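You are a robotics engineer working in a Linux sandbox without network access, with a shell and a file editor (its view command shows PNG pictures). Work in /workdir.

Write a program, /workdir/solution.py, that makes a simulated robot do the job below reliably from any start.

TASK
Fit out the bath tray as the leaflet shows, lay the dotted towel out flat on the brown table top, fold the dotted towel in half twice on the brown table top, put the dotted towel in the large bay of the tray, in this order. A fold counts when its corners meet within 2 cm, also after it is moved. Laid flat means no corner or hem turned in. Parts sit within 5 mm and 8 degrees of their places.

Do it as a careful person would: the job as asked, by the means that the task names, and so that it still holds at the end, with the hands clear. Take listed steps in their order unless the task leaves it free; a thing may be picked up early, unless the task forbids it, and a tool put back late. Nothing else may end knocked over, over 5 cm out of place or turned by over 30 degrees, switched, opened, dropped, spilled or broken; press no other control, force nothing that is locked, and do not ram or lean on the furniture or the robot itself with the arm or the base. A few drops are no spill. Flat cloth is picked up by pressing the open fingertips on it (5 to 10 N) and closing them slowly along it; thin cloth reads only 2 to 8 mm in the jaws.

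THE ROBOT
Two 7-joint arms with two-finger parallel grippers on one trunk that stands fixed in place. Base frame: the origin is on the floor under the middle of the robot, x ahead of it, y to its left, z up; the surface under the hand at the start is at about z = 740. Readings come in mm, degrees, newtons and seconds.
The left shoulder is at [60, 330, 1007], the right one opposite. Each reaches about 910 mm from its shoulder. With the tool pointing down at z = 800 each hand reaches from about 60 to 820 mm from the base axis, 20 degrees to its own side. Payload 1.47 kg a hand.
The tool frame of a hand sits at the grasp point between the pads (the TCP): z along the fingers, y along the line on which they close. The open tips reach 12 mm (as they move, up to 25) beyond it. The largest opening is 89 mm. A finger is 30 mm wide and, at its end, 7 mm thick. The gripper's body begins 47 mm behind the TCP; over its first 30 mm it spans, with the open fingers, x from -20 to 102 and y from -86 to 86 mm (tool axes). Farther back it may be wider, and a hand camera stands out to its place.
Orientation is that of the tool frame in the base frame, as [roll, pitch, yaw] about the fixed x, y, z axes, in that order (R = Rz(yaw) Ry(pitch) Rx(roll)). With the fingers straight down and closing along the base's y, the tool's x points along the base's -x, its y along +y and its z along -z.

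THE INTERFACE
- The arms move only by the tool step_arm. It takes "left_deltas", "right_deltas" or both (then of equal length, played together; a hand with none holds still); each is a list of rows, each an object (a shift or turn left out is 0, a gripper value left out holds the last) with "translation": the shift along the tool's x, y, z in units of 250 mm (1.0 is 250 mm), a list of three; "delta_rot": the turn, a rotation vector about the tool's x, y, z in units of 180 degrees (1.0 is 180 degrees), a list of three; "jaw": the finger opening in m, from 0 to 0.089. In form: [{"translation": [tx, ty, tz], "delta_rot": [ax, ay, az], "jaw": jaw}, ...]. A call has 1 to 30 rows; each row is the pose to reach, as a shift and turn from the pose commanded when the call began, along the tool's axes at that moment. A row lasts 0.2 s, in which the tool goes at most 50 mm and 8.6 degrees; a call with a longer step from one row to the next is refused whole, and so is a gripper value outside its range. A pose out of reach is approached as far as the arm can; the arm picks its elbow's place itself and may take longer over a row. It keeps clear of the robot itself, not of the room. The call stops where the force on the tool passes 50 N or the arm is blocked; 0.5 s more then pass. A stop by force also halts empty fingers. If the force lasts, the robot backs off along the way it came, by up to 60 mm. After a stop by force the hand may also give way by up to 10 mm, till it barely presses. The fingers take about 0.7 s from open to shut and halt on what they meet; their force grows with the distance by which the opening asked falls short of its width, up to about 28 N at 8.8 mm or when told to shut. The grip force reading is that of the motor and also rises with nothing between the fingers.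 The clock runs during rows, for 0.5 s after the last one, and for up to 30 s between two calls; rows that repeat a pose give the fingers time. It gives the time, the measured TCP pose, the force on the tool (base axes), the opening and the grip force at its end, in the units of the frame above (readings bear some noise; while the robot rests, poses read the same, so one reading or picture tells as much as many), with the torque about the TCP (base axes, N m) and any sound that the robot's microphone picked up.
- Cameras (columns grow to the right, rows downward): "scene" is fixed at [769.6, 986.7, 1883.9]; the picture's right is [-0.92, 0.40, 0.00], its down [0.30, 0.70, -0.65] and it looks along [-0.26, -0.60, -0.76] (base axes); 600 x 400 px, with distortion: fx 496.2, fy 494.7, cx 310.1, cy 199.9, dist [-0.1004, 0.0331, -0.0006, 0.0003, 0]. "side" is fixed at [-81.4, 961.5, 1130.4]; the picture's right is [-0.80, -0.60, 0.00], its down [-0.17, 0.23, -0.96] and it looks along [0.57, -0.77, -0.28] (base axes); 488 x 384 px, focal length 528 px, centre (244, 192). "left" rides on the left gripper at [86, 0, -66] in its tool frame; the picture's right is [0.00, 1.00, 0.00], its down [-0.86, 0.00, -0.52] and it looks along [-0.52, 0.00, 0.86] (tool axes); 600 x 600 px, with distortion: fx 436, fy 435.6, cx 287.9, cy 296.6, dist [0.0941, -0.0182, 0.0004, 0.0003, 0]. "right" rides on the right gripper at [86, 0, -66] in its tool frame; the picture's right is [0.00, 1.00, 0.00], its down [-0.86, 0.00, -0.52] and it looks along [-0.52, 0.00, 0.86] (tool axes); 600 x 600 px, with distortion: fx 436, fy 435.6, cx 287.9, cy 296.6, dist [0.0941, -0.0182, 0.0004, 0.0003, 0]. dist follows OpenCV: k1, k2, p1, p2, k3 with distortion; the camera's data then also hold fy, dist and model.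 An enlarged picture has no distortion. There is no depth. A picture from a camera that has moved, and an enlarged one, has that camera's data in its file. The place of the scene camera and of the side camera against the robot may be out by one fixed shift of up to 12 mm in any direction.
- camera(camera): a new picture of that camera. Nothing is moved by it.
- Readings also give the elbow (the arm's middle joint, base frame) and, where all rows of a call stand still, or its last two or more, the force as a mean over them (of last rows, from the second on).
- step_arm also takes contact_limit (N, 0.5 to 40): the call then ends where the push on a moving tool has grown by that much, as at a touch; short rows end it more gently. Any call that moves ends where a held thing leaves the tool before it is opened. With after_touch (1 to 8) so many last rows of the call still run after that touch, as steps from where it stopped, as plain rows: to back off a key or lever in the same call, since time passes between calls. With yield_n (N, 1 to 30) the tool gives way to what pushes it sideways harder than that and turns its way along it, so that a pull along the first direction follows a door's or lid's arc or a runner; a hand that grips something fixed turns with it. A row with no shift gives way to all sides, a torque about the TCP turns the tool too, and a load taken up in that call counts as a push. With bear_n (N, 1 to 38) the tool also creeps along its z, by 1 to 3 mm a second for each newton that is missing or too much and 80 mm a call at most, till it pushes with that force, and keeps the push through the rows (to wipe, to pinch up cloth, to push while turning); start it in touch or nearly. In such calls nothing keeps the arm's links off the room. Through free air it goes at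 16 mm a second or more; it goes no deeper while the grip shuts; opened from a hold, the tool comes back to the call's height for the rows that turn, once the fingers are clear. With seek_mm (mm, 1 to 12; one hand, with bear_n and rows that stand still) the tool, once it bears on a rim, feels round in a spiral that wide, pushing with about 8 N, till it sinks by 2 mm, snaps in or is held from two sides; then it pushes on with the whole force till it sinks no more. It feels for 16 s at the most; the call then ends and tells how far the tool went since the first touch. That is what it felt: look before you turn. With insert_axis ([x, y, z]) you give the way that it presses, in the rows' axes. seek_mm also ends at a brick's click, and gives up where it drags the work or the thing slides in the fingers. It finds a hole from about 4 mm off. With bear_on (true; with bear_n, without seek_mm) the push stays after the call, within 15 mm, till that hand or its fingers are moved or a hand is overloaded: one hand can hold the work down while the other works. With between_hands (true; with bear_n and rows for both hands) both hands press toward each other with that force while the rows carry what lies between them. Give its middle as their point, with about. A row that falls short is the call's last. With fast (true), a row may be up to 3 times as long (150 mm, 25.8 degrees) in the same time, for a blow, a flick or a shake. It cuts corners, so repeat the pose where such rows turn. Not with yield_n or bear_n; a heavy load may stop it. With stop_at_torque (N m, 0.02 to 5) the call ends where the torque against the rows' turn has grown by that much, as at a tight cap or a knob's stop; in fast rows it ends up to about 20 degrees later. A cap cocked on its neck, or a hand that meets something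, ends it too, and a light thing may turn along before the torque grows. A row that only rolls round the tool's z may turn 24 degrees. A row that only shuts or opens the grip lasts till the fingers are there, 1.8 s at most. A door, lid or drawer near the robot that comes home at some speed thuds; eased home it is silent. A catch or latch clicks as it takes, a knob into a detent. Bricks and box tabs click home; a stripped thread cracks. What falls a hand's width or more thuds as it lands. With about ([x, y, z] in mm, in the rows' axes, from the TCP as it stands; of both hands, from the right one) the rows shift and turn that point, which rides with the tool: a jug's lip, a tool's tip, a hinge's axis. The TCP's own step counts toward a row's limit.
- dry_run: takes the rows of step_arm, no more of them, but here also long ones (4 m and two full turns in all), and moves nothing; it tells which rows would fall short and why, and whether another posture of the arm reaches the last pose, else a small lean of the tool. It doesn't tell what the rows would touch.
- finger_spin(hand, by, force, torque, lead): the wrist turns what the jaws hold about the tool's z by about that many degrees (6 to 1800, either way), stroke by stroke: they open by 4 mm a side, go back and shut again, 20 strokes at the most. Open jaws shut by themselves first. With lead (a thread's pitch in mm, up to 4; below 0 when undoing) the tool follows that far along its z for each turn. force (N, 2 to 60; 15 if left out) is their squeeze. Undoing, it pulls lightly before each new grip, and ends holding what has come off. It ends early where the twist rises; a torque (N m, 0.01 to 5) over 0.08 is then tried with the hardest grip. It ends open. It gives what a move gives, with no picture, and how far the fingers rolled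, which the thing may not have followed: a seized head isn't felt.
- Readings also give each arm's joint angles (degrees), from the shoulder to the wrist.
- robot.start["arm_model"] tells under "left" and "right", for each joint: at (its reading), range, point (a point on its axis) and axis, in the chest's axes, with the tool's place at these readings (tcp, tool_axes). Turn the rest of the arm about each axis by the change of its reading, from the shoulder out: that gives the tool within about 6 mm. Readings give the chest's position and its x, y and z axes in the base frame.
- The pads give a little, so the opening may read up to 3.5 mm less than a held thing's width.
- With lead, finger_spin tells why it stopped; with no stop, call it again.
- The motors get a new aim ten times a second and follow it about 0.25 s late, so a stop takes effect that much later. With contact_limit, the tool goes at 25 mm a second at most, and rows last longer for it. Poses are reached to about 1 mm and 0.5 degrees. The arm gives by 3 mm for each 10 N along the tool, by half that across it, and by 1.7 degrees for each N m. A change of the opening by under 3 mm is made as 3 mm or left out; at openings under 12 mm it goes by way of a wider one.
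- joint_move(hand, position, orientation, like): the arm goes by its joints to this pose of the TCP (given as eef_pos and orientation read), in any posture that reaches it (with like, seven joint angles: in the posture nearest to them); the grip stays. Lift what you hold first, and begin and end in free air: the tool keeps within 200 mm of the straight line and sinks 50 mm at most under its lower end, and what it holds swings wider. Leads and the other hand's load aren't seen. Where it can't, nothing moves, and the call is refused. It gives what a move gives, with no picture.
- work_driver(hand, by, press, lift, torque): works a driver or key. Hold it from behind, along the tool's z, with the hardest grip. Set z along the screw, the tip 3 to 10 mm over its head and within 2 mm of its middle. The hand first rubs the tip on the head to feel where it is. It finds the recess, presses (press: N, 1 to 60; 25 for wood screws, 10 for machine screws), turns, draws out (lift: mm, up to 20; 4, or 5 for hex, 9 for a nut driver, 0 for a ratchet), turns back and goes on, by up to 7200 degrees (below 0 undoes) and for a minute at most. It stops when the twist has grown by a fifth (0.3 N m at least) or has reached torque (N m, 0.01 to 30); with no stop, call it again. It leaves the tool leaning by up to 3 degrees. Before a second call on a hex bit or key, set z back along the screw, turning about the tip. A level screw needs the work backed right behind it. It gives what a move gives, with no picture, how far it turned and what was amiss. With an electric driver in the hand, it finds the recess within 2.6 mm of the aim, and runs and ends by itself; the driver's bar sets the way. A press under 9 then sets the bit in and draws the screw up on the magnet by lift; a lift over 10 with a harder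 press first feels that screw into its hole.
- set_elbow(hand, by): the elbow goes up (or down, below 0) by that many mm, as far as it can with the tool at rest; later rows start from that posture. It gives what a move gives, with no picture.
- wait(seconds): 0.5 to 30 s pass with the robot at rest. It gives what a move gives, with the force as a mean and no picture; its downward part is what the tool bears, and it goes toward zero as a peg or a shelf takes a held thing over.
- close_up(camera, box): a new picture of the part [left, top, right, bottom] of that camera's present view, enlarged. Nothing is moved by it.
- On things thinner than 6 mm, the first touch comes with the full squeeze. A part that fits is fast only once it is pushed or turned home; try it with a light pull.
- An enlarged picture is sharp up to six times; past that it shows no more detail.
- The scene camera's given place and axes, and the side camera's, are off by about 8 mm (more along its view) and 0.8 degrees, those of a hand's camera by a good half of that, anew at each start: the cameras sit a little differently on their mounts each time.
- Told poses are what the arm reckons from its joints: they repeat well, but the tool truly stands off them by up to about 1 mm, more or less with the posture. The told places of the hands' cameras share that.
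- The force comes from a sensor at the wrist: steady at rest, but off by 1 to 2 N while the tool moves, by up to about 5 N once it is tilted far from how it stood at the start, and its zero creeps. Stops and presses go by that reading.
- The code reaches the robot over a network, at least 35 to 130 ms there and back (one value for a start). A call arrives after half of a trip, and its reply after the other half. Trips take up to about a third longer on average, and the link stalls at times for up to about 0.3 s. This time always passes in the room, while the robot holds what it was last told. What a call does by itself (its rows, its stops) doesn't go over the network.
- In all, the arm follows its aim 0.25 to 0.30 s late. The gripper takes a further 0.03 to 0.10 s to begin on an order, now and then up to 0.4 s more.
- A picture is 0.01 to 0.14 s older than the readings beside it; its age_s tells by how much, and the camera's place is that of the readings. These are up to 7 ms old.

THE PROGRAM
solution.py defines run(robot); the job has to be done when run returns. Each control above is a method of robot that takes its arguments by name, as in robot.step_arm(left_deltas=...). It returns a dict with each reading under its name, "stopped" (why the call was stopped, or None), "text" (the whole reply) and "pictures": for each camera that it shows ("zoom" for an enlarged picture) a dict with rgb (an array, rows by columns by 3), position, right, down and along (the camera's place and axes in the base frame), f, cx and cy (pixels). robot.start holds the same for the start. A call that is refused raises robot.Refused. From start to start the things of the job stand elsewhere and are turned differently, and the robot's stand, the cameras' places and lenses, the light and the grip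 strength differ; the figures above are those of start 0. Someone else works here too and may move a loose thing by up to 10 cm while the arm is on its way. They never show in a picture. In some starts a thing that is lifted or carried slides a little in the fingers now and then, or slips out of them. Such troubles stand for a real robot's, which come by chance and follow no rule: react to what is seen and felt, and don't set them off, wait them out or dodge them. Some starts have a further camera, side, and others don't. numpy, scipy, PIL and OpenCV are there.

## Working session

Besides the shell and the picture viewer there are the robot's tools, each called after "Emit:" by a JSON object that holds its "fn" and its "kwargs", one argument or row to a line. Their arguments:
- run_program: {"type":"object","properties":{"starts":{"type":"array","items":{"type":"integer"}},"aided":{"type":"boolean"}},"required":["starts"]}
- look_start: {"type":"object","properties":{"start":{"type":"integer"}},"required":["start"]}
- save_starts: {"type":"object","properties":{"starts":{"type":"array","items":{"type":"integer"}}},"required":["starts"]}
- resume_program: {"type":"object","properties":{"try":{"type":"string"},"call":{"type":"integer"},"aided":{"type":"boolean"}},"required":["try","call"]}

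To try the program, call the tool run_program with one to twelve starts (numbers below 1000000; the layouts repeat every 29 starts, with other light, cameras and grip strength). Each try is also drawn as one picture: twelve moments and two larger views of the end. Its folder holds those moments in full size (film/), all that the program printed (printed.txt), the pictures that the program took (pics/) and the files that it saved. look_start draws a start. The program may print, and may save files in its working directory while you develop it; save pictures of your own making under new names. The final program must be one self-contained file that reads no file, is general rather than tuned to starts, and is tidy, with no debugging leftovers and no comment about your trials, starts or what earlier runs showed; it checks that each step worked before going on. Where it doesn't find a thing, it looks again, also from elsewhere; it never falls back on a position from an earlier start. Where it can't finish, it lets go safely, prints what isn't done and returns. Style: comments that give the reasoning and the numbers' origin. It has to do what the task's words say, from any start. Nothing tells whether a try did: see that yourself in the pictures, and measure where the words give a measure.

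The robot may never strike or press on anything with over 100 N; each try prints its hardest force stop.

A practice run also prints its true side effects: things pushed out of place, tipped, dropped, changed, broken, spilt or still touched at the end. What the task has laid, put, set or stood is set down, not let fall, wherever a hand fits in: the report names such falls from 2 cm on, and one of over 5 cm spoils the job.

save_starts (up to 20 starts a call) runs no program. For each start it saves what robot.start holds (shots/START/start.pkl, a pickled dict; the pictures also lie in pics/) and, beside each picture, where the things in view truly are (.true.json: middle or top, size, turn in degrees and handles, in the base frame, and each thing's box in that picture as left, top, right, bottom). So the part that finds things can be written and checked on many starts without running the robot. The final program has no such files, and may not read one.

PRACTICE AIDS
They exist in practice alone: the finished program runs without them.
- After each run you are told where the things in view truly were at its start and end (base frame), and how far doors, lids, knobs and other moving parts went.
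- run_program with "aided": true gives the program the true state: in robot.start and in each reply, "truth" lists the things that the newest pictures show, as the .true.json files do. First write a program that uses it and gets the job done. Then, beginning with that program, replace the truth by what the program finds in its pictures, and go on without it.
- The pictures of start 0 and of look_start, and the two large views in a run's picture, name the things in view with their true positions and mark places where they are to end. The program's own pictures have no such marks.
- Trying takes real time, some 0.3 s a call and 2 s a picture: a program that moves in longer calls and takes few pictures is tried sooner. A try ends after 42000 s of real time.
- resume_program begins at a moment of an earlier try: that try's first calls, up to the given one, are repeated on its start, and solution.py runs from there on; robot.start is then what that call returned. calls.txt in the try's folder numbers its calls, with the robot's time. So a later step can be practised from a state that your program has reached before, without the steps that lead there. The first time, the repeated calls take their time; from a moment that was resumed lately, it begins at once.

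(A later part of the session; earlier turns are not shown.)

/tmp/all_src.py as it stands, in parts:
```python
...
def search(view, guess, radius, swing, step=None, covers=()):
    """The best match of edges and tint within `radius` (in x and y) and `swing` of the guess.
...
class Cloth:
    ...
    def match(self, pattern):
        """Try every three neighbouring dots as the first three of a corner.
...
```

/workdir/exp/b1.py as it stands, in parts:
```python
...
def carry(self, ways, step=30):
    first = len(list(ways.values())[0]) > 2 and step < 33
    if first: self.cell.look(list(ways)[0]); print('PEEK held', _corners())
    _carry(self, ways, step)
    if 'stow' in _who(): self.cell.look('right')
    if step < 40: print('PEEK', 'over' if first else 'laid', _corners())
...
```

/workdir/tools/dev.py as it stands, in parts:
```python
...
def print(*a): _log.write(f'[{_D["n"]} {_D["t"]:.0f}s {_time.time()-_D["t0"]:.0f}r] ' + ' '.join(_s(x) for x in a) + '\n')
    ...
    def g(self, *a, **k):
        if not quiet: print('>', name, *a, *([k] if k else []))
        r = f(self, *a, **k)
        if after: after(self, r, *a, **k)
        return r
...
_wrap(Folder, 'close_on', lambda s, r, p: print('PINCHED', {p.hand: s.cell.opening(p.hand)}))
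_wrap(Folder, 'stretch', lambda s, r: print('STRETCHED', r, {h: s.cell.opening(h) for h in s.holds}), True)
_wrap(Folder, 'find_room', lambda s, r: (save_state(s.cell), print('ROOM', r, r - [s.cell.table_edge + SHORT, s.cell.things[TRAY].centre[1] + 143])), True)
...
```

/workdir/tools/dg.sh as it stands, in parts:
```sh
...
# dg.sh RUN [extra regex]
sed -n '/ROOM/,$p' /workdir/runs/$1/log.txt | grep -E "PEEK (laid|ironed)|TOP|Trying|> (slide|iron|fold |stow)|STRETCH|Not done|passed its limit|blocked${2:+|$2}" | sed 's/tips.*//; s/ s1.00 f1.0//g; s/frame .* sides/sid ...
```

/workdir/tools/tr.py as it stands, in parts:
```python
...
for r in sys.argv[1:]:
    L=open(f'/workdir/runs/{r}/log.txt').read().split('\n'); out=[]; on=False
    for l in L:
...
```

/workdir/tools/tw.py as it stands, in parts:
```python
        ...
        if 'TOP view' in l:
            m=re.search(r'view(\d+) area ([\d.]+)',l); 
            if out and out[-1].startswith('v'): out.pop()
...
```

```bash
cd /workdir
cat > tools/dh.py <<'E'
#!/usr/bin/env python3
"""dh.py RUN [from to]: compact digest of the towel phase"""
import sys,re,ast,numpy as np
L=open(f'/workdir/runs/{sys.argv[1]}/log.txt').read().split('\n'); a,b=(int(k) for k in (sys.argv[2:4] or (0,9999)))
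on=False; out=[]; line=''
def C(l):
    m=re.search(r'(\[\[-?\d+,-?\d+,\d+\],.*?\]\])',l); return np.array(ast.literal_eval(m.group(1))) if m else None
def cs(c): return '|'.join(f'{p[0]},{p[1]}'+(f'^{p[2]-740}' if abs(p[2]-743)>6 else '') for p in c)
for l in L:
    m=re.match(r'\[(\d+) \d+s (\d+)r\] +(.*)',l)
    if not m: continue
    n,t,s=int(m.group(1)),m.group(2),m.group(3)
    if s.startswith('ROOM'): on=True; line=s
    if not on or not a<=n<=b: continue
    if s.startswith('TOP'):
        out.append(line); g=re.search(r'view(\d+) area ([\d.]+)',s); ar=float(g.group(2))
        line=f'[{n}] v{g.group(1)} {ar:.2f} '+(cs(C(s))+' '+re.search(r'sides (\S+ blunt \S+)',s).group(1).replace('blunt ','') if ar>.85 or V else '')
    elif re.match(r'> (spread|smooth)',s): V=0
    elif re.match(r'> (fold_again|stow|inspect)',s): V=1; line+=' >'+s.split()[1]
    elif re.match(r'> (fold|iron|draw_out|lay_open|unfold|swivel|slide)( |$)',s): line+=' >'+s.split()[1]
    elif s.startswith('> take_by'): line+=' >faces'+''.join(re.findall(r' l(\d+)',s))
    elif s.startswith('> take ') : line+=' >take'+''.join(re.findall(r'<(C|p)',s))
    elif s.startswith('STRETCHED'): line+=' S'+s.split()[1].split('.')[0]
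    elif s.startswith('Trying'): line+=' !!'+s[14:70]
    elif 'passed its limit' in s: line+=' !!F'+re.search(r'at (\d+) N',s).group(1)
    elif s.startswith('stray'): line+=' stray'+s.split()[1]
    elif s.startswith('PEEK held'): line+=' held '+cs(C(s))
    elif s.startswith('side') and V and 'side' not in line: line+=' side '+cs(C(s))
    V=globals().get('V',0)
print('\n'.join(out+[line]))
E
sed -i 's/^on=False/V=0; on=False/' tools/dh.py; for s in 271 270 272 288; do echo == $s; python3 tools/dh.py 047_start$s; done
```

```text
== 271
ROOM [574.0,63.0] [9.0,320.4]
[188] v44 0.24  >takeCp S440 >lay_open
[212] v47 0.58  >takeC S353
[231] v49 1.01 252,57|563,76^11|575,460|268,461 [320,323,414,400] [0,10,12,5] >iron >iron
[242] v50 1.01 252,57|571,70^15|575,460|266,464 [322,320,414,397] [1,5,3,5] >slide
[253] v51 1.03 252,58|570,61^15|576,465|266,464 [320,318,414,412] [1,5,3,3] >fold >faces3545 >slide held 217,70^28|514,62^15|530,467|232,437^13 !!the move was stopped: stopped in row 16 (left hand): the >draw_out
[282] v55 0.37 
[285] v56 0.37  >takepp S365
[317] v60 0.95 565,54|258,138|349,530|521,409^13 [320,226,414,421] [11,1,1,2]
[320] v61 0.95 565,54|258,138|349,530|521,409^13 [321,226,414,422] [11,1,1,2] >takepC S348
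[347] v64 1.01 255,51|564,84^11|571,461|255,457^10 [325,324,412,403] [0,3,13,3] >iron
[354] v65 1.02 255,51|573,71^19|571,461|255,457^10 [325,323,412,403] [1,2,3,3] >fold >faces3545 >slide !!the towel was not caught at the edge of the table.
[383] v69 0.96 225,53^-23|530,66^19|531,464|214,452^-6 [304,314,407,410] [2,7,3,2] >fold >faces3545 >slide !!the towel was not caught at the edge of the table.
[410] v72 0.92 234,57^-47|510,57^19|525,455|216,451^-17 [274,300,408,412] [1,4,3,2] >faces3545 >slide !!the towel was not caught at the edge of the table. >unfold
[439] v76 0.87 232,64^-71|481,42^19|526,438^10|216,458^-14 [259,281,410,416] [4,6,2,1] >takep >draw_out
[455] v78 0.32  >takeC >draw_out
[471] v80 0.36  >takepp S383
[502] v83 0.62 
[505] v84 0.61  >takeCp S335
[532] v87 0.99 259,42|560,80^11|571,447|255,451 [326,321,412,394] [1,2,20,2] >iron
[540] v88 1.00 259,42|568,72^20|571,447|255,451 [324,321,412,394] [1,2,11,1] >iron
[547] v89 1.00 259,42|573,69^20|571,447|255,451 [324,321,412,393] [1,2,5,1] >slide
[559] v90 1.03 259,43|571,58^20|571,459|254,451 [321,320,411,416] [2,2,5,1] >fold >faces3545 >slide held 232,52|517,52^20|533,454|218,430^12 stray[8.6,-14.8] stray[-4.0,-18.4] >fold_again
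[593] v100 0.52 296,59|275,51|260,459|264,440^13 [157,158,409,414] [2,1,0,3] >faces45 >slide side 237,61|226,60^-14|271,465|272,445^13 >takep held 257,66^26|229,61^26|267,455|268,435^13 stray[-8.2,-18.4] >iron >stow
[637] v113 0.27 318,47^21|278,34^28|279,67|282,48^11 [165,159,212,206] [0,3,3,3] >swivel >stow
[647] v114 0.27 461,11^17|444,46^26|476,45|458,42 [206,210,164,159] [3,1,3,3] >faces35 >slide side 410,12^17|393,47^26|426,45|407,43^10 held 403,12^17|385,46^27|421,45|402,43^10 >inspect
[668] v118 0.28 332,-375^12|371,-344|312,-359^11|329,-362^11 [215,226,161,162] [1,9,7,2]
== 270
ROOM [717.9,-56.5] [3.0,100.0]
[204] v46 0.22  >takeCp S439 >lay_open
[235] v50 0.58  >takeC S354
[255] v52 1.01 398,-70|708,-54^14|710,343|398,334^10 [324,322,413,410] [2,10,13,4] >iron >iron
[266] v53 1.01 398,-70|715,-59^10|710,343|393,339^11 [323,319,412,409] [2,0,3,4] >fold >faces4545 >slide held 362,-47^27|672,-69^11|686,338|378,321 !!the move was stopped: stopped in row 7 (left hand): the  >draw_out
[296] v57 0.34 
[298] v58 0.34  >takepp S374
[329] v61 0.78 
[331] v62 0.78  >takeCC S358
[359] v65 1.01 392,-53|708,-44^10|717,351|406,349^10 [321,319,407,409] [2,7,12,4] >iron
[366] v66 1.01 392,-53|712,-48|717,351|406,349^10 [320,320,407,409] [2,8,6,5] >iron
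[372] v67 1.01 392,-53|712,-48|717,350|404,351 [320,318,405,409] [2,3,6,5] >fold >faces4545 >slide held 365,-35^26|677,-48|681,355|381,320^13 !!the move was stopped: stopped in row 8 (left hand): the  >draw_out
[401] v71 0.30 
[403] v72 0.31  >takepp S372
[433] v75 0.55 
[435] v76 0.55  >takepp S130 >draw_out
[461] v79 0.45  >takepp S357
[492] v82 0.51 
[494] v83 0.51  >takepp S379
[526] v87 0.56 
[528] v88 0.56  >takepp S303 >lay_open
[552] v91 0.63  >takep S438 >lay_open
[566] v93 0.50  >takep S336
[588] v95 0.38 
[590] v96 0.39  >takepp S382
[620] v100 0.39 
[622] v101 0.39  >takepC S185 >draw_out
[646] v104 0.51  >takepC S367
[675] v107 0.86 630,-21|514,-105|423,257|714,359 [214,330,408,409] [9,12,5,13]
[677] v108 0.85 630,-21|514,-105|423,257|714,359 [214,331,409,408] [9,13,5,14] >takeCp S334
[703] v111 1.00 401,-63|710,-51^14|721,312|409,347 [325,314,411,400] [2,2,18,8] >iron
[711] v112 1.01 402,-62|719,-60^12|724,318|409,346 [324,316,409,403] [2,2,6,4] >fold >faces4545 >slide held 367,-52^24|676,-60^12|681,322|369,324^15 stray[-4.6,-1.6] stray[0.5,-6.4] >fold_again
[742] v122 0.51 418,-47^11|416,-49^10|419,333|421,340^11 [158,151,404,414] [4,6,2,2] >faces45 >slide side 372,-46|370,-44^-6|423,335|426,342^12 >takep held 385,-43^29|378,-41^26|425,325|428,333^12 stray[5.6,-24.4] >iron >stow
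[785] v135 0.25 447,57^20|443,49^20|442,38|442,52^14 [165,153,200,204] [2,3,2,1] >swivel >stow
[794] v136 0.25 619,71^21|612,74^22|600,77|614,76^16 [203,202,164,154] [2,1,0,3] >faces45 >slide side 560,70^21|552,73^22|541,76|555,75^16 held 559,70^22|550,74^21|540,76|554,75^16 >inspect
[813] v140 0.23 479,-379|483,-301|479,-280^11|393,-344 [302,311,134,122] [19,73,45,1] >slide >inspect
[820] v141 0.24 488,-377|521,-294|514,-273^12|416,-328^43 [388,367,155,124] [138,120,10,1] >slide >inspect
[829] v143 0.22 493,-377|534,-289|527,-268^10|453,-329^31 [291,333,148,119] [62,117,12,2]
== 272
ROOM [741.8,-66.2] [27.0,140.3]
[530] v187 0.19  >takeCp !!the towel has moved.
[550] v190 0.19  >takepp !!there is no clear way for the left hand.
[569] v192 0.19  >takepp S365
[597] v195 0.55 
[599] v196 0.55  >takeCp S266 >lay_open
[620] v199 0.54  >takeC S440 >lay_open
[634] v201 0.45  >takep S330
[654] v203 0.69 
[656] v204 0.70  >takeCp S265 >lay_open
[682] v207 0.54  >takepp S208 >draw_out
[707] v210 0.54  >takepp S375
[744] v215 0.51 
[746] v216 0.51  >takeCp S440 >lay_open
[768] v219 0.47  >takep S360
[787] v221 1.01 734,338|413,321|433,-90|731,-42 [322,323,412,410] [0,2,20,5] >iron
[794] v222 1.01 734,338|413,321|433,-89|735,-46^10 [321,323,411,409] [1,2,16,4] >iron
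[801] v223 1.01 734,338|413,321|433,-89|739,-50^21 [318,323,411,408] [1,2,10,5] >faces4545 >slide S352
[828] v226 0.98 407,328|731,330|730,-68|432,-80 [313,325,414,382] [3,3,8,2] >iron
[835] v227 1.00 407,328|731,330|743,-70|432,-80 [314,325,413,394] [3,3,3,2] >slide
[846] v228 1.02 407,326|729,339|745,-75|432,-80 [313,323,411,416] [3,3,3,1] >fold >faces4545 >slide held 371,322^24|690,326|684,-87|388,-56 stray[-13.6,18.2] stray[10.4,24.8] >fold_again
[877] v238 0.51 427,368|423,367|402,-43|426,-23 [160,159,415,414] [1,2,1,1] >faces45 >slide side 432,369|428,369|368,-40^-8|391,-21 !!F53 !!the move was stopped: stopped in row 14 (right hand): th >fold_again
[897] v240 0.51 432,369|428,369|369,-37^-8|391,-20 [157,160,413,415] [5,2,1,1] >faces45 >slide side 432,370|428,369|371,-38^-6|394,-21 !!F52 !!the move was stopped: stopped in row 14 (right hand): th >fold_again
[917] v242 0.51 432,370|428,369|370,-34|391,-21 [157,159,412,414] [3,2,1,1] >faces45 >slide side 432,370|428,369|374,-39|397,-22 >takep held 432,362|428,362|394,-32^33|408,-20^19 stray[-14.2,-26.2] >iron >stow
[960] v255 0.25 423,54|419,53|428,49^20|543,-37 [163,157,202,204] [0,1,1,1] >swivel >stow
[969] v256 0.25 553,96|550,100|552,88^23|527,-52 [204,199,158,154] [0,2,2,3] >swivel >stow
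[979] v257 0.25 611,67|610,72|613,51^20|522,-55 [205,198,162,157] [2,1,2,2] >faces45 >slide side 561,63|560,67|562,47^20|468,-57 held 556,64|556,68|556,52^12|464,-57 >inspect
[998] v261 0.27 477,-306|475,-305|512,-314|590,-413^24 [217,219,158,160] [0,0,2,3]
== 288
ROOM [644.0,34.2] [27.0,340.7]
[176] v42 0.20  >takeCC S440 >lay_open
[200] v45 0.58  >takeC S339
[219] v47 1.01 320,26|630,34|643,424|333,430^10 [324,323,414,399] [1,9,11,4] >iron >iron
[230] v48 1.01 320,26|637,31|643,424|329,435^11 [325,321,413,400] [1,1,7,4] >fold >faces4545 >slide held 266,37^28|577,29|581,434|266,421^22 stray[13.4,6.8] stray[21.8,10.4] >fold_again
[261] v58 0.51 330,46^11|333,49|337,451|337,451 [159,159,411,417] [1,2,2,1] >faces45 >slide side 269,51|271,55|345,453|345,453 !!F50 !!the move was stopped: stopped in row 15 (right hand): th >fold_again
[280] v60 0.51 268,52|270,58|345,453|345,453 [158,159,413,416] [1,3,1,1] >faces45 >slide side 271,52|272,58|345,453|345,453 !!F50 !!the move was stopped: stopped in row 14 (right hand): th >fold_again
[298] v62 0.51 271,52|273,59|345,453|345,453 [159,159,414,414] [1,3,1,1] >faces45 >slide side 273,51|274,58|345,453|345,453 !!F50 !!the move was stopped: stopped in row 14 (right hand): th >unfold
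[316] v64 0.52 273,51|275,59|345,453|345,453 [159,160,416,415] [1,3,1,1] >takep >draw_out
[331] v66 0.40  >takeC >draw_out
[346] v68 0.48  >takeCp S392
[377] v71 0.80 
[379] v72 0.80  >takeCp S358
[413] v76 1.02 323,48|632,48^10|660,436^12|347,455 [322,317,414,413] [1,6,12,5] >iron
[420] v77 1.02 323,48|637,44|660,436^12|347,455 [323,317,414,412] [1,6,7,5] >fold >faces4545 >slide held 269,54^25|578,55|583,454^12|276,438^14 stray[11.9,4.4] stray[18.2,5.0] >fold_again
[451] v87 0.51 332,43^11|332,46|333,444|345,439^13 [158,157,408,417] [0,6,0,1] >faces45 >slide side 268,45|269,51^-4|342,449|352,443 !!F50 !!the move was stopped: stopped in row 14 (right hand): th >fold_again
[470] v89 0.51 268,48|268,54^-6|342,449|352,443 [156,158,412,417] [1,5,0,1] >faces45 >slide !!the towel has moved. >fold_again
[487] v91 0.51 273,46|273,54|342,449|352,443 [157,158,413,412] [1,5,0,1] >faces45 >slide side 274,45|274,52|342,449|352,443 !!F65 !!the move was stopped: stopped in row 15 (right hand): th >unfold
[505] v93 0.52 274,45|274,52|342,449|352,443 [159,158,416,414] [1,5,0,2] >takep >draw_out
[520] v95 0.45  >takep >draw_out
[536] v97 0.35  >takeCp S439 >lay_open
[561] v100 0.53  >takeC S247 >lay_open
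[577] v102 0.45  >takeC S438 >lay_open
[596] v104 0.41  >takepp !!the towel has moved.
[614] v107 0.42  >takepp !!the towel has moved. >unfold
[623] v109 0.42  >takep >draw_out !!there is no clear way for the right hand. >unfold
[639] v111 0.41  >takep >draw_out
[653] v113 0.35  >takepC S378
[683] v116 0.84 
[685] v117 0.84  >takeCC S347
[713] v120 1.00 324,23|642,46|645,432|342,421^11 [324,324,409,403] [0,12,13,8] >iron >iron
[725] v121 1.01 324,23|646,38|646,432|336,427^11 [325,322,407,405] [0,1,7,6] >fold >faces4545 >slide held 282,32^10|575,34|580,438|276,407 stray[14.6,6.2] stray[21.8,8.6] >fold_again
[756] v131 0.51 338,43|334,48|340,449|350,436^20 [160,158,407,419] [3,3,1,1] >faces45 >slide side 273,49|271,53|348,450|357,436^20 >takep held 271,69|278,39|348,438|356,423^20 stray[20.6,-0.4] >iron >stow
[801] v145 0.25 365,66^18|432,-71^15|359,84|365,79 [160,156,204,196] [6,2,0,1] >swivel >stow
[811] v146 0.25 495,96^18|385,-1^15|510,106|506,100 [202,203,160,156] [0,3,3,2] >swivel >stow
[821] v147 0.25 515,87^18|386,16^12|531,94|526,89 [203,202,161,156] [1,3,1,2] >faces45 >slide side 449,84^18|318,16^10|466,91|461,85 held 447,82^18|312,12^10|464,90|459,84 >inspect
[840] v151 0.26 365,-407|546,-468^14|373,-401^29|369,-409^18 [210,206,161,156] [1,3,1,5]
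```

```bash
cd /workdir && for s in 283 287 290 295; do echo == $s; python3 tools/dh.py 047_start$s | sed 's/the move was stopped: stopped in //' | grep -v '^\[[0-9]*\] v[0-9]* 0\.[0-9]* $'; done
```

```text
== 283
ROOM [717.8,-66.2] [3.0,241.1]
[188] v44 0.23  >takepp S303 >lay_open
[218] v48 0.45  >takepC S331
[246] v51 1.01 712,339|398,338|403,-72|718,-56^14 [322,320,408,403] [1,2,8,0] >iron
[253] v52 1.01 712,339|398,338|403,-72|719,-59^10 [321,320,408,404] [1,2,6,1] >fold >faces4545 >slide held 686,332|373,329^22|365,-60^26|675,-66^13 stray[9.2,4.7] stray[8.6,5.6] >fold_again
[284] v62 0.51 428,348|429,351|426,-56^12|429,-51 [158,160,413,414] [2,4,1,1] >faces45 >slide !!the towel has moved. >fold_again
[301] v64 0.51 436,350|437,352|365,-53|370,-48 [158,160,416,414] [2,3,1,2] >faces45 >slide !!the towel has moved. >fold_again
[318] v66 0.51 436,350|437,352|367,-51|372,-47 [156,159,414,412] [1,3,2,1] >faces45 >slide !!the towel has moved. >unfold
[335] v68 0.52 436,350|437,352|369,-52|373,-47 [157,160,417,413] [1,3,1,1] >takep >draw_out
[350] v70 0.32  >takepC S320
[383] v74 0.63  >takeCp S411 >lay_open
[404] v77 0.55  >takep S242 >lay_open
[424] v79 0.54  >takeCp S299 >lay_open
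[448] v82 0.63  >takeC S434 >lay_open
[463] v84 0.43  >takeC S262 >lay_open
[477] v86 0.34  >takep S424 >lay_open
[493] v88 0.42  >takeC S363
[514] v91 0.37  >takepp !!the towel has moved.
[536] v94 0.37  >takepp !!the towel has moved.
[546] v96 0.37  >takepp S401 >lay_open
[575] v100 0.37  >takepp !!the left hand does not get hold of the towel. >unfold
[613] v105 0.37  >takep !!the towel has moved. >unfold
[623] v107 0.37  >takep !!the towel has moved. >unfold
[633] v109 0.37  >takep !!the towel has moved.
[643] v111 0.37  >takepp S439 >lay_open
[665] v114 0.41  >takeC S196 >draw_out
[682] v116 0.39  >takepC S440 >lay_open
[712] v120 0.54  >takep S372
[731] v122 0.92 705,-61|465,-57^14|421,328|731,331 [254,318,410,390] [11,7,0,6]
[733] v123 0.92 705,-61|465,-57^14|421,328|731,331 [254,318,409,390] [11,7,0,5] >takeCp S337
[759] v126 1.01 410,-96|713,-57|715,319^12|399,311 [322,323,411,403] [1,0,16,4] >iron
[768] v128 1.01 427,-113|727,-71|721,313^12|408,293 [318,319,409,404] [1,0,12,3] >iron
[775] v129 1.01 427,-113|729,-74|721,313^12|408,293 [320,319,410,408] [1,1,13,3] >faces4545 >slide S376
[805] v133 1.01 743,-66|441,-81^11|379,305|698,338 [323,326,412,408] [12,6,4,3] >iron
[812] v134 1.01 743,-66|436,-87^19|379,305|698,338 [322,326,411,408] [7,6,4,3] >fold >faces4545 >slide held 681,-91|389,-62|371,321^22|688,321 stray[-11.2,13.4] stray[21.8,17.0] >fold_again
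[843] v144 0.55 396,-48|433,-30^12|445,357|420,358 [165,171,410,417] [1,5,1,1] >faces45 >slide !!the towel has moved. >fold_again
[860] v146 0.55 368,-45|407,-30^12|449,358|424,361 [165,172,412,418] [2,3,1,1] >faces45 >slide !!the towel has moved. >fold_again
[877] v148 0.55 369,-46|408,-31^12|449,358|424,361 [164,172,413,418] [2,3,1,1] >faces45 >slide !!the towel has moved. >unfold
[894] v150 0.56 366,-44|405,-30^12|449,358|425,361 [166,173,414,420] [2,3,1,1] >takep >draw_out
[909] v152 0.45  >takeC >draw_out
[922] v154 0.48  >takeCp S440 >lay_open
[945] v157 0.47  >takeC S361
[965] v159 1.00 721,-61|420,-40^18|409,353|717,333^10 [320,316,410,411] [16,0,8,9] >iron >iron
== 287
ROOM [622.2,33.8] [6.0,240.6]
[221] v51 0.22  >takepp S439 >lay_open
[246] v54 0.61  >takeC S352
[270] v57 1.00 614,429|301,407|341,-2|659,37 [322,322,412,392] [1,5,0,3] >slide
[281] v58 1.02 613,438|300,406|341,-1|660,27 [320,322,410,416] [2,5,1,3] >fold >faces4545 >slide held 585,426|272,420^23|264,31^27|582,11 stray[20.6,-1.6] stray[24.2,3.2] >fold_again
[312] v68 0.52 343,445|342,446|334,39|335,34 [158,158,413,416] [0,3,2,2] >faces45 >slide !!the towel has moved. >fold_again
[330] v70 0.51 351,443|350,444|266,42|268,40^-10 [158,158,414,414] [5,3,2,1] >faces45 >slide !!the towel has moved. >fold_again
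[347] v72 0.51 351,443|350,444|271,41|270,39^-4 [156,158,414,412] [2,4,2,2] >faces45 >slide !!the towel has moved. >unfold
[364] v74 0.52 351,443|350,444|272,41|271,38 [158,159,418,414] [1,4,2,2] >takep >draw_out
[379] v76 0.44  >takeCC S365
[409] v79 1.02 291,443|602,435^15|615,42|298,33 [316,322,412,414] [1,1,3,12] >iron
[415] v80 1.02 292,443|610,441^14|615,42|298,33 [316,322,411,410] [1,1,3,3] >fold >faces4545 >slide held 264,433^26|577,441^15|582,39|268,43^23 stray[7.4,15.2] stray[23.6,16.4] >fold_again
[446] v90 0.51 338,460|340,461|325,56|322,54 [158,161,409,417] [1,3,1,1] >faces45 >slide side 345,461|348,462|270,59^-6|265,59 !!F59 !!row 15 (right hand): th >fold_again
[467] v92 0.51 345,461|348,462|269,64^-8|265,63 [156,160,410,417] [2,3,1,1] >faces45 >slide !!the towel has moved. >fold_again
[484] v94 0.51 345,461|348,462|276,62|273,61 [156,160,410,410] [1,3,1,1] >faces45 >slide !!the towel has moved. >unfold
[501] v96 0.52 345,461|348,462|272,61|268,60 [159,161,412,415] [1,3,1,1] >takep >draw_out
[516] v98 0.49  >takeC >draw_out
[532] v100 0.40  >takepp S400 >lay_open
[560] v103 0.64  >takeCC S349
[586] v106 1.01 294,434|607,415^11|627,35|310,28 [322,326,413,401] [3,2,6,13] >iron
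[592] v107 1.02 295,434|612,423^15|627,35|310,28 [323,326,414,403] [3,2,6,5] >fold >faces4545 >slide held 269,424^22|582,420^15|580,21|266,43^25 stray[12.2,5.6] stray[11.3,6.2] >fold_again
[623] v117 0.51 332,448|332,448|330,43|330,55^11 [160,159,408,415] [3,2,1,2] >faces45 >slide side 341,452|341,453|269,48^-4|270,60 !!F53 !!row 14 (right hand): th >fold_again
[645] v119 0.51 341,452|340,453|269,52^-4|270,62 [158,159,410,416] [4,2,0,2] >faces45 >slide !!the towel has moved. >fold_again
[662] v121 0.51 340,452|340,453|272,49^-4|274,61 [157,159,412,415] [4,2,1,2] >faces45 >slide !!the towel has moved. >unfold
[679] v123 0.52 340,452|340,453|273,49|274,60 [157,160,414,416] [3,2,1,2] >takep >draw_out
[694] v125 0.37  >takepp S333
[731] v130 0.40  >takeCp S430 >lay_open !!row 9 (left hand): the 
[761] v133 0.43  >takeCp S340
[794] v138 0.74  >takeCp S271 >lay_open
[822] v142 0.50  >takepC S261 >lay_open
[847] v145 0.46  >takepp S402 >lay_open
[875] v149 0.47  >takepC S439 >lay_open
[897] v152 0.44  >takep S355
[921] v155 0.39  >takeCp S440 >lay_open
[944] v158 0.42  >takeC S196 >draw_out
[961] v160 0.45  >takepp S396
[995] v165 0.66  >takeCp S348
[1024] v168 1.01 299,15|617,24|612,427|306,408 [321,320,408,408] [1,20,4,4] >iron
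== 290
ROOM [631.7,33.2] [15.0,140.2]
[236] v52 0.23  >takeCp S328
[272] v57 0.70  >takeCC S348
[298] v60 1.01 635,427|314,438|311,25|625,40 [325,321,412,404] [2,0,14,4] >iron
[305] v61 1.01 635,427|314,438|311,25|632,35 [323,321,412,402] [2,1,4,4] >fold >faces4545 >slide held 583,434|265,424^23|264,36^28|578,28 stray[8.0,3.2] stray[20.0,9.8] >fold_again
[336] v71 0.51 336,449|332,449|323,42^15|327,45^11 [158,157,411,415] [2,1,2,2] >faces45 >slide !!the towel has moved. >fold_again
[355] v73 0.51 343,450|339,451|265,45|269,49 [159,158,414,414] [0,1,2,2] >faces45 >slide !!the towel has moved. >fold_again
[372] v75 0.51 343,450|339,451|271,44|274,49 [157,157,414,411] [1,1,2,2] >faces45 >slide !!the towel has moved. >unfold
[389] v77 0.52 343,450|339,451|267,45|271,49 [159,158,416,415] [0,1,2,2] >takep >draw_out
[404] v79 0.49  >takeCp S311 >lay_open
[428] v82 0.68  >takep S376
[454] v86 0.74  >takepp S334
[483] v89 0.98 626,401|304,421|318,6|626,45^11 [323,308,415,384] [4,1,15,1] >iron
[490] v90 0.98 626,402|303,419|319,5|636,40 [322,309,414,383] [3,1,6,0] >slide
[501] v91 1.00 625,425|303,419|319,5|636,38 [324,309,414,401] [3,1,8,0] >iron
[508] v92 1.01 625,425|303,419|319,5|640,34^10 [326,310,414,399] [3,1,1,1] >slide
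[519] v93 1.01 626,428|303,418|319,6|640,33^11 [325,312,413,406] [3,1,4,1] >fold >faces4545 >slide held 587,430|265,412^20|269,22^23|582,25^11 stray[8.6,3.8] stray[9.8,8.9] >fold_again
[550] v103 0.51 324,448|327,446|325,43|325,44 [161,158,408,416] [1,0,0,2] >faces45 >slide !!the towel has moved. >fold_again
[568] v105 0.51 334,452|336,449|269,45^-4|268,48^-6 [157,158,415,415] [5,0,0,2] >faces45 >slide !!the towel has moved. >fold_again
[585] v107 0.51 334,452|336,449|271,46|270,48 [158,158,414,413] [4,0,1,2] >faces45 >slide !!the towel has moved. >unfold
[602] v109 0.52 334,452|336,449|268,46^-4|268,48^-6 [159,159,417,417] [6,0,1,1] >takep >draw_out
[617] v111 0.31  >takeCp S346
[649] v115 0.65  >takeCC S342
[678] v118 1.00 313,438|622,417|631,30|321,32 [322,323,414,396] [8,0,5,14] >iron >iron
[690] v119 1.02 324,448|636,427|631,30|323,40 [318,323,412,412] [4,0,5,17] >iron
[697] v120 1.02 324,448|638,429|631,30|323,40 [319,326,412,412] [4,0,5,16] >faces4545 >slide !!F50 !!row 14 (left hand): the
[726] v123 0.98 268,447^-12|580,437|584,37|272,45^-11 [320,313,412,410] [15,4,4,11] >faces4545 >slide S361
[754] v126 1.01 638,445|329,431^10|335,27|626,61^24 [316,321,414,398] [2,10,7,0] >iron
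[760] v127 1.01 638,445|326,435|335,27|626,61^24 [321,319,413,398] [1,3,13,1] >iron
[767] v128 1.01 638,445|326,435|335,27|647,50^20 [323,318,413,396] [2,3,2,0] >slide >unfold
[778] v129 0.98 639,451|326,434|334,27|647,44^21 [297,309,411,415] [2,10,1,0] >takep >draw_out
[793] v131 0.42  >takepp S165 >draw_out
[823] v134 0.36  >takeCp S347
[853] v138 0.47  >takeCp S434 >lay_open
[876] v141 0.46  >takep S244 >lay_open
[890] v143 0.40  >takep S413 >lay_open
[910] v146 0.44  >takeCp S422 >lay_open !!the right hand fell short.
[944] v150 0.40  >takepp S263 >lay_open
[969] v153 0.71  >takeCp !!the towel has moved. >unfold
[989] v156 0.72  >takep >draw_out
[1004] v158 0.33  >takeCp S412 >lay_open
== 295
ROOM [681.5,3.9] [18.0,260.3]
[203] v46 0.22  >takeCp S318 >lay_open
[242] v51 0.36  >takeCp S299 >lay_open
[266] v54 0.46  >takep S440 >lay_open
[282] v56 0.47  >takeC S251 >lay_open
[302] v59 0.59  >takeCp S440 >lay_open
[322] v62 0.33  >takep S296 >lay_open
[343] v65 0.36  >takepp S304 >lay_open
[371] v68 0.56  >takepp S259 >lay_open
[399] v71 0.40  >takeCp S440 >lay_open
[419] v74 0.38  >takep S334
[444] v79 0.52  >takeCp S232 >draw_out
[468] v82 0.42  >takepC S369
[495] v85 0.91 442,-38|657,31|678,424|359,368 [260,329,408,408] [1,1,3,6]
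[497] v86 0.91 442,-38|657,31|678,424|359,368 [261,329,408,408] [1,1,5,5] >takeCC S363
[523] v89 0.98 682,18|374,14^14|352,420|674,411 [316,325,409,392] [1,1,4,5] >slide
[534] v90 1.01 686,12|372,13^13|352,416|672,422 [316,319,405,414] [2,0,2,3] >fold >faces4545 >slide !!the towel was not caught at the edge of the table.
[563] v94 0.93 628,7|326,19^-21|328,421^-29|629,414 [296,291,407,410] [5,1,2,3] >faces4545 >slide S365
[590] v97 0.89 391,10|645,16^13|625,414|398,423 [289,273,417,398] [4,3,2,0] >faces4545 >slide S368
[617] v100 1.01 670,7|351,14|356,428|678,409 [308,325,411,408] [2,1,0,4] >fold >faces4545 >slide !!the towel was not caught at the edge of the table. >unfold
[646] v104 0.92 631,12|329,15^-29|339,423^-21|626,419 [284,287,407,411] [1,1,2,3] >takep >draw_out
[661] v106 0.35  >takepp S402 >lay_open
[689] v110 0.36  >takeCp S171 >draw_out
[718] v113 0.37  >takepC S364
[750] v118 0.68  >takepC S355
[779] v122 0.98 412,-46|653,40|672,405|355,360 [314,318,411,413] [2,0,44,4] >iron
[786] v123 0.99 412,-46|671,23^19|672,405|355,360 [314,317,410,412] [1,1,27,4] >iron
[795] v125 1.00 435,-63|697,8^29|687,392|371,341 [318,316,411,412] [1,1,31,3] >faces4545 >slide S349
[823] v128 0.97 678,7^13|398,-27|345,381|666,395^10 [298,321,413,379] [1,2,2,2] >faces4545 >slide !!the towel was not caught at the edge of the table.
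[850] v131 0.93 607,-11^19|331,-6^-29|333,399^-18|634,393^10 [282,302,409,403] [3,1,2,1] >faces4545 >slide S366
[879] v134 0.91 400,-11|652,8|644,402^16|379,403 [290,287,412,406] [2,2,3,1] >faces4545 >slide S367
[906] v137 1.00 661,11^17|369,-9|350,403|670,408 [303,323,412,401] [1,0,2,1] >fold >faces4545 >slide !!the towel was not caught at the edge of the table. >unfold
[935] v141 0.91 604,0^18|332,1^-30|318,404^-19|630,401 [278,297,403,407] [1,2,2,0] >takep >draw_out
[950] v143 0.38  >takeCp
```

```bash
cd /workdir && wc -l src/*.py && ls runs | tail -15
```

```text
   238 src/a_rig.py
   165 src/b_models.py
   249 src/c_vision.py
   113 src/d_scene.py
   382 src/e_cell.py
   376 src/f_parts.py
   200 src/g_cloth.py
   455 src/h_towel.py
   531 src/i_fold.py
    17 src/z_run.py
  2726 total
044_start240
045_start240
046_start240
047_start270
047_start271
047_start272
047_start274
047_start277
047_start283
047_start287
047_start288
047_start290
047_start292
047_start293
047_start295
```

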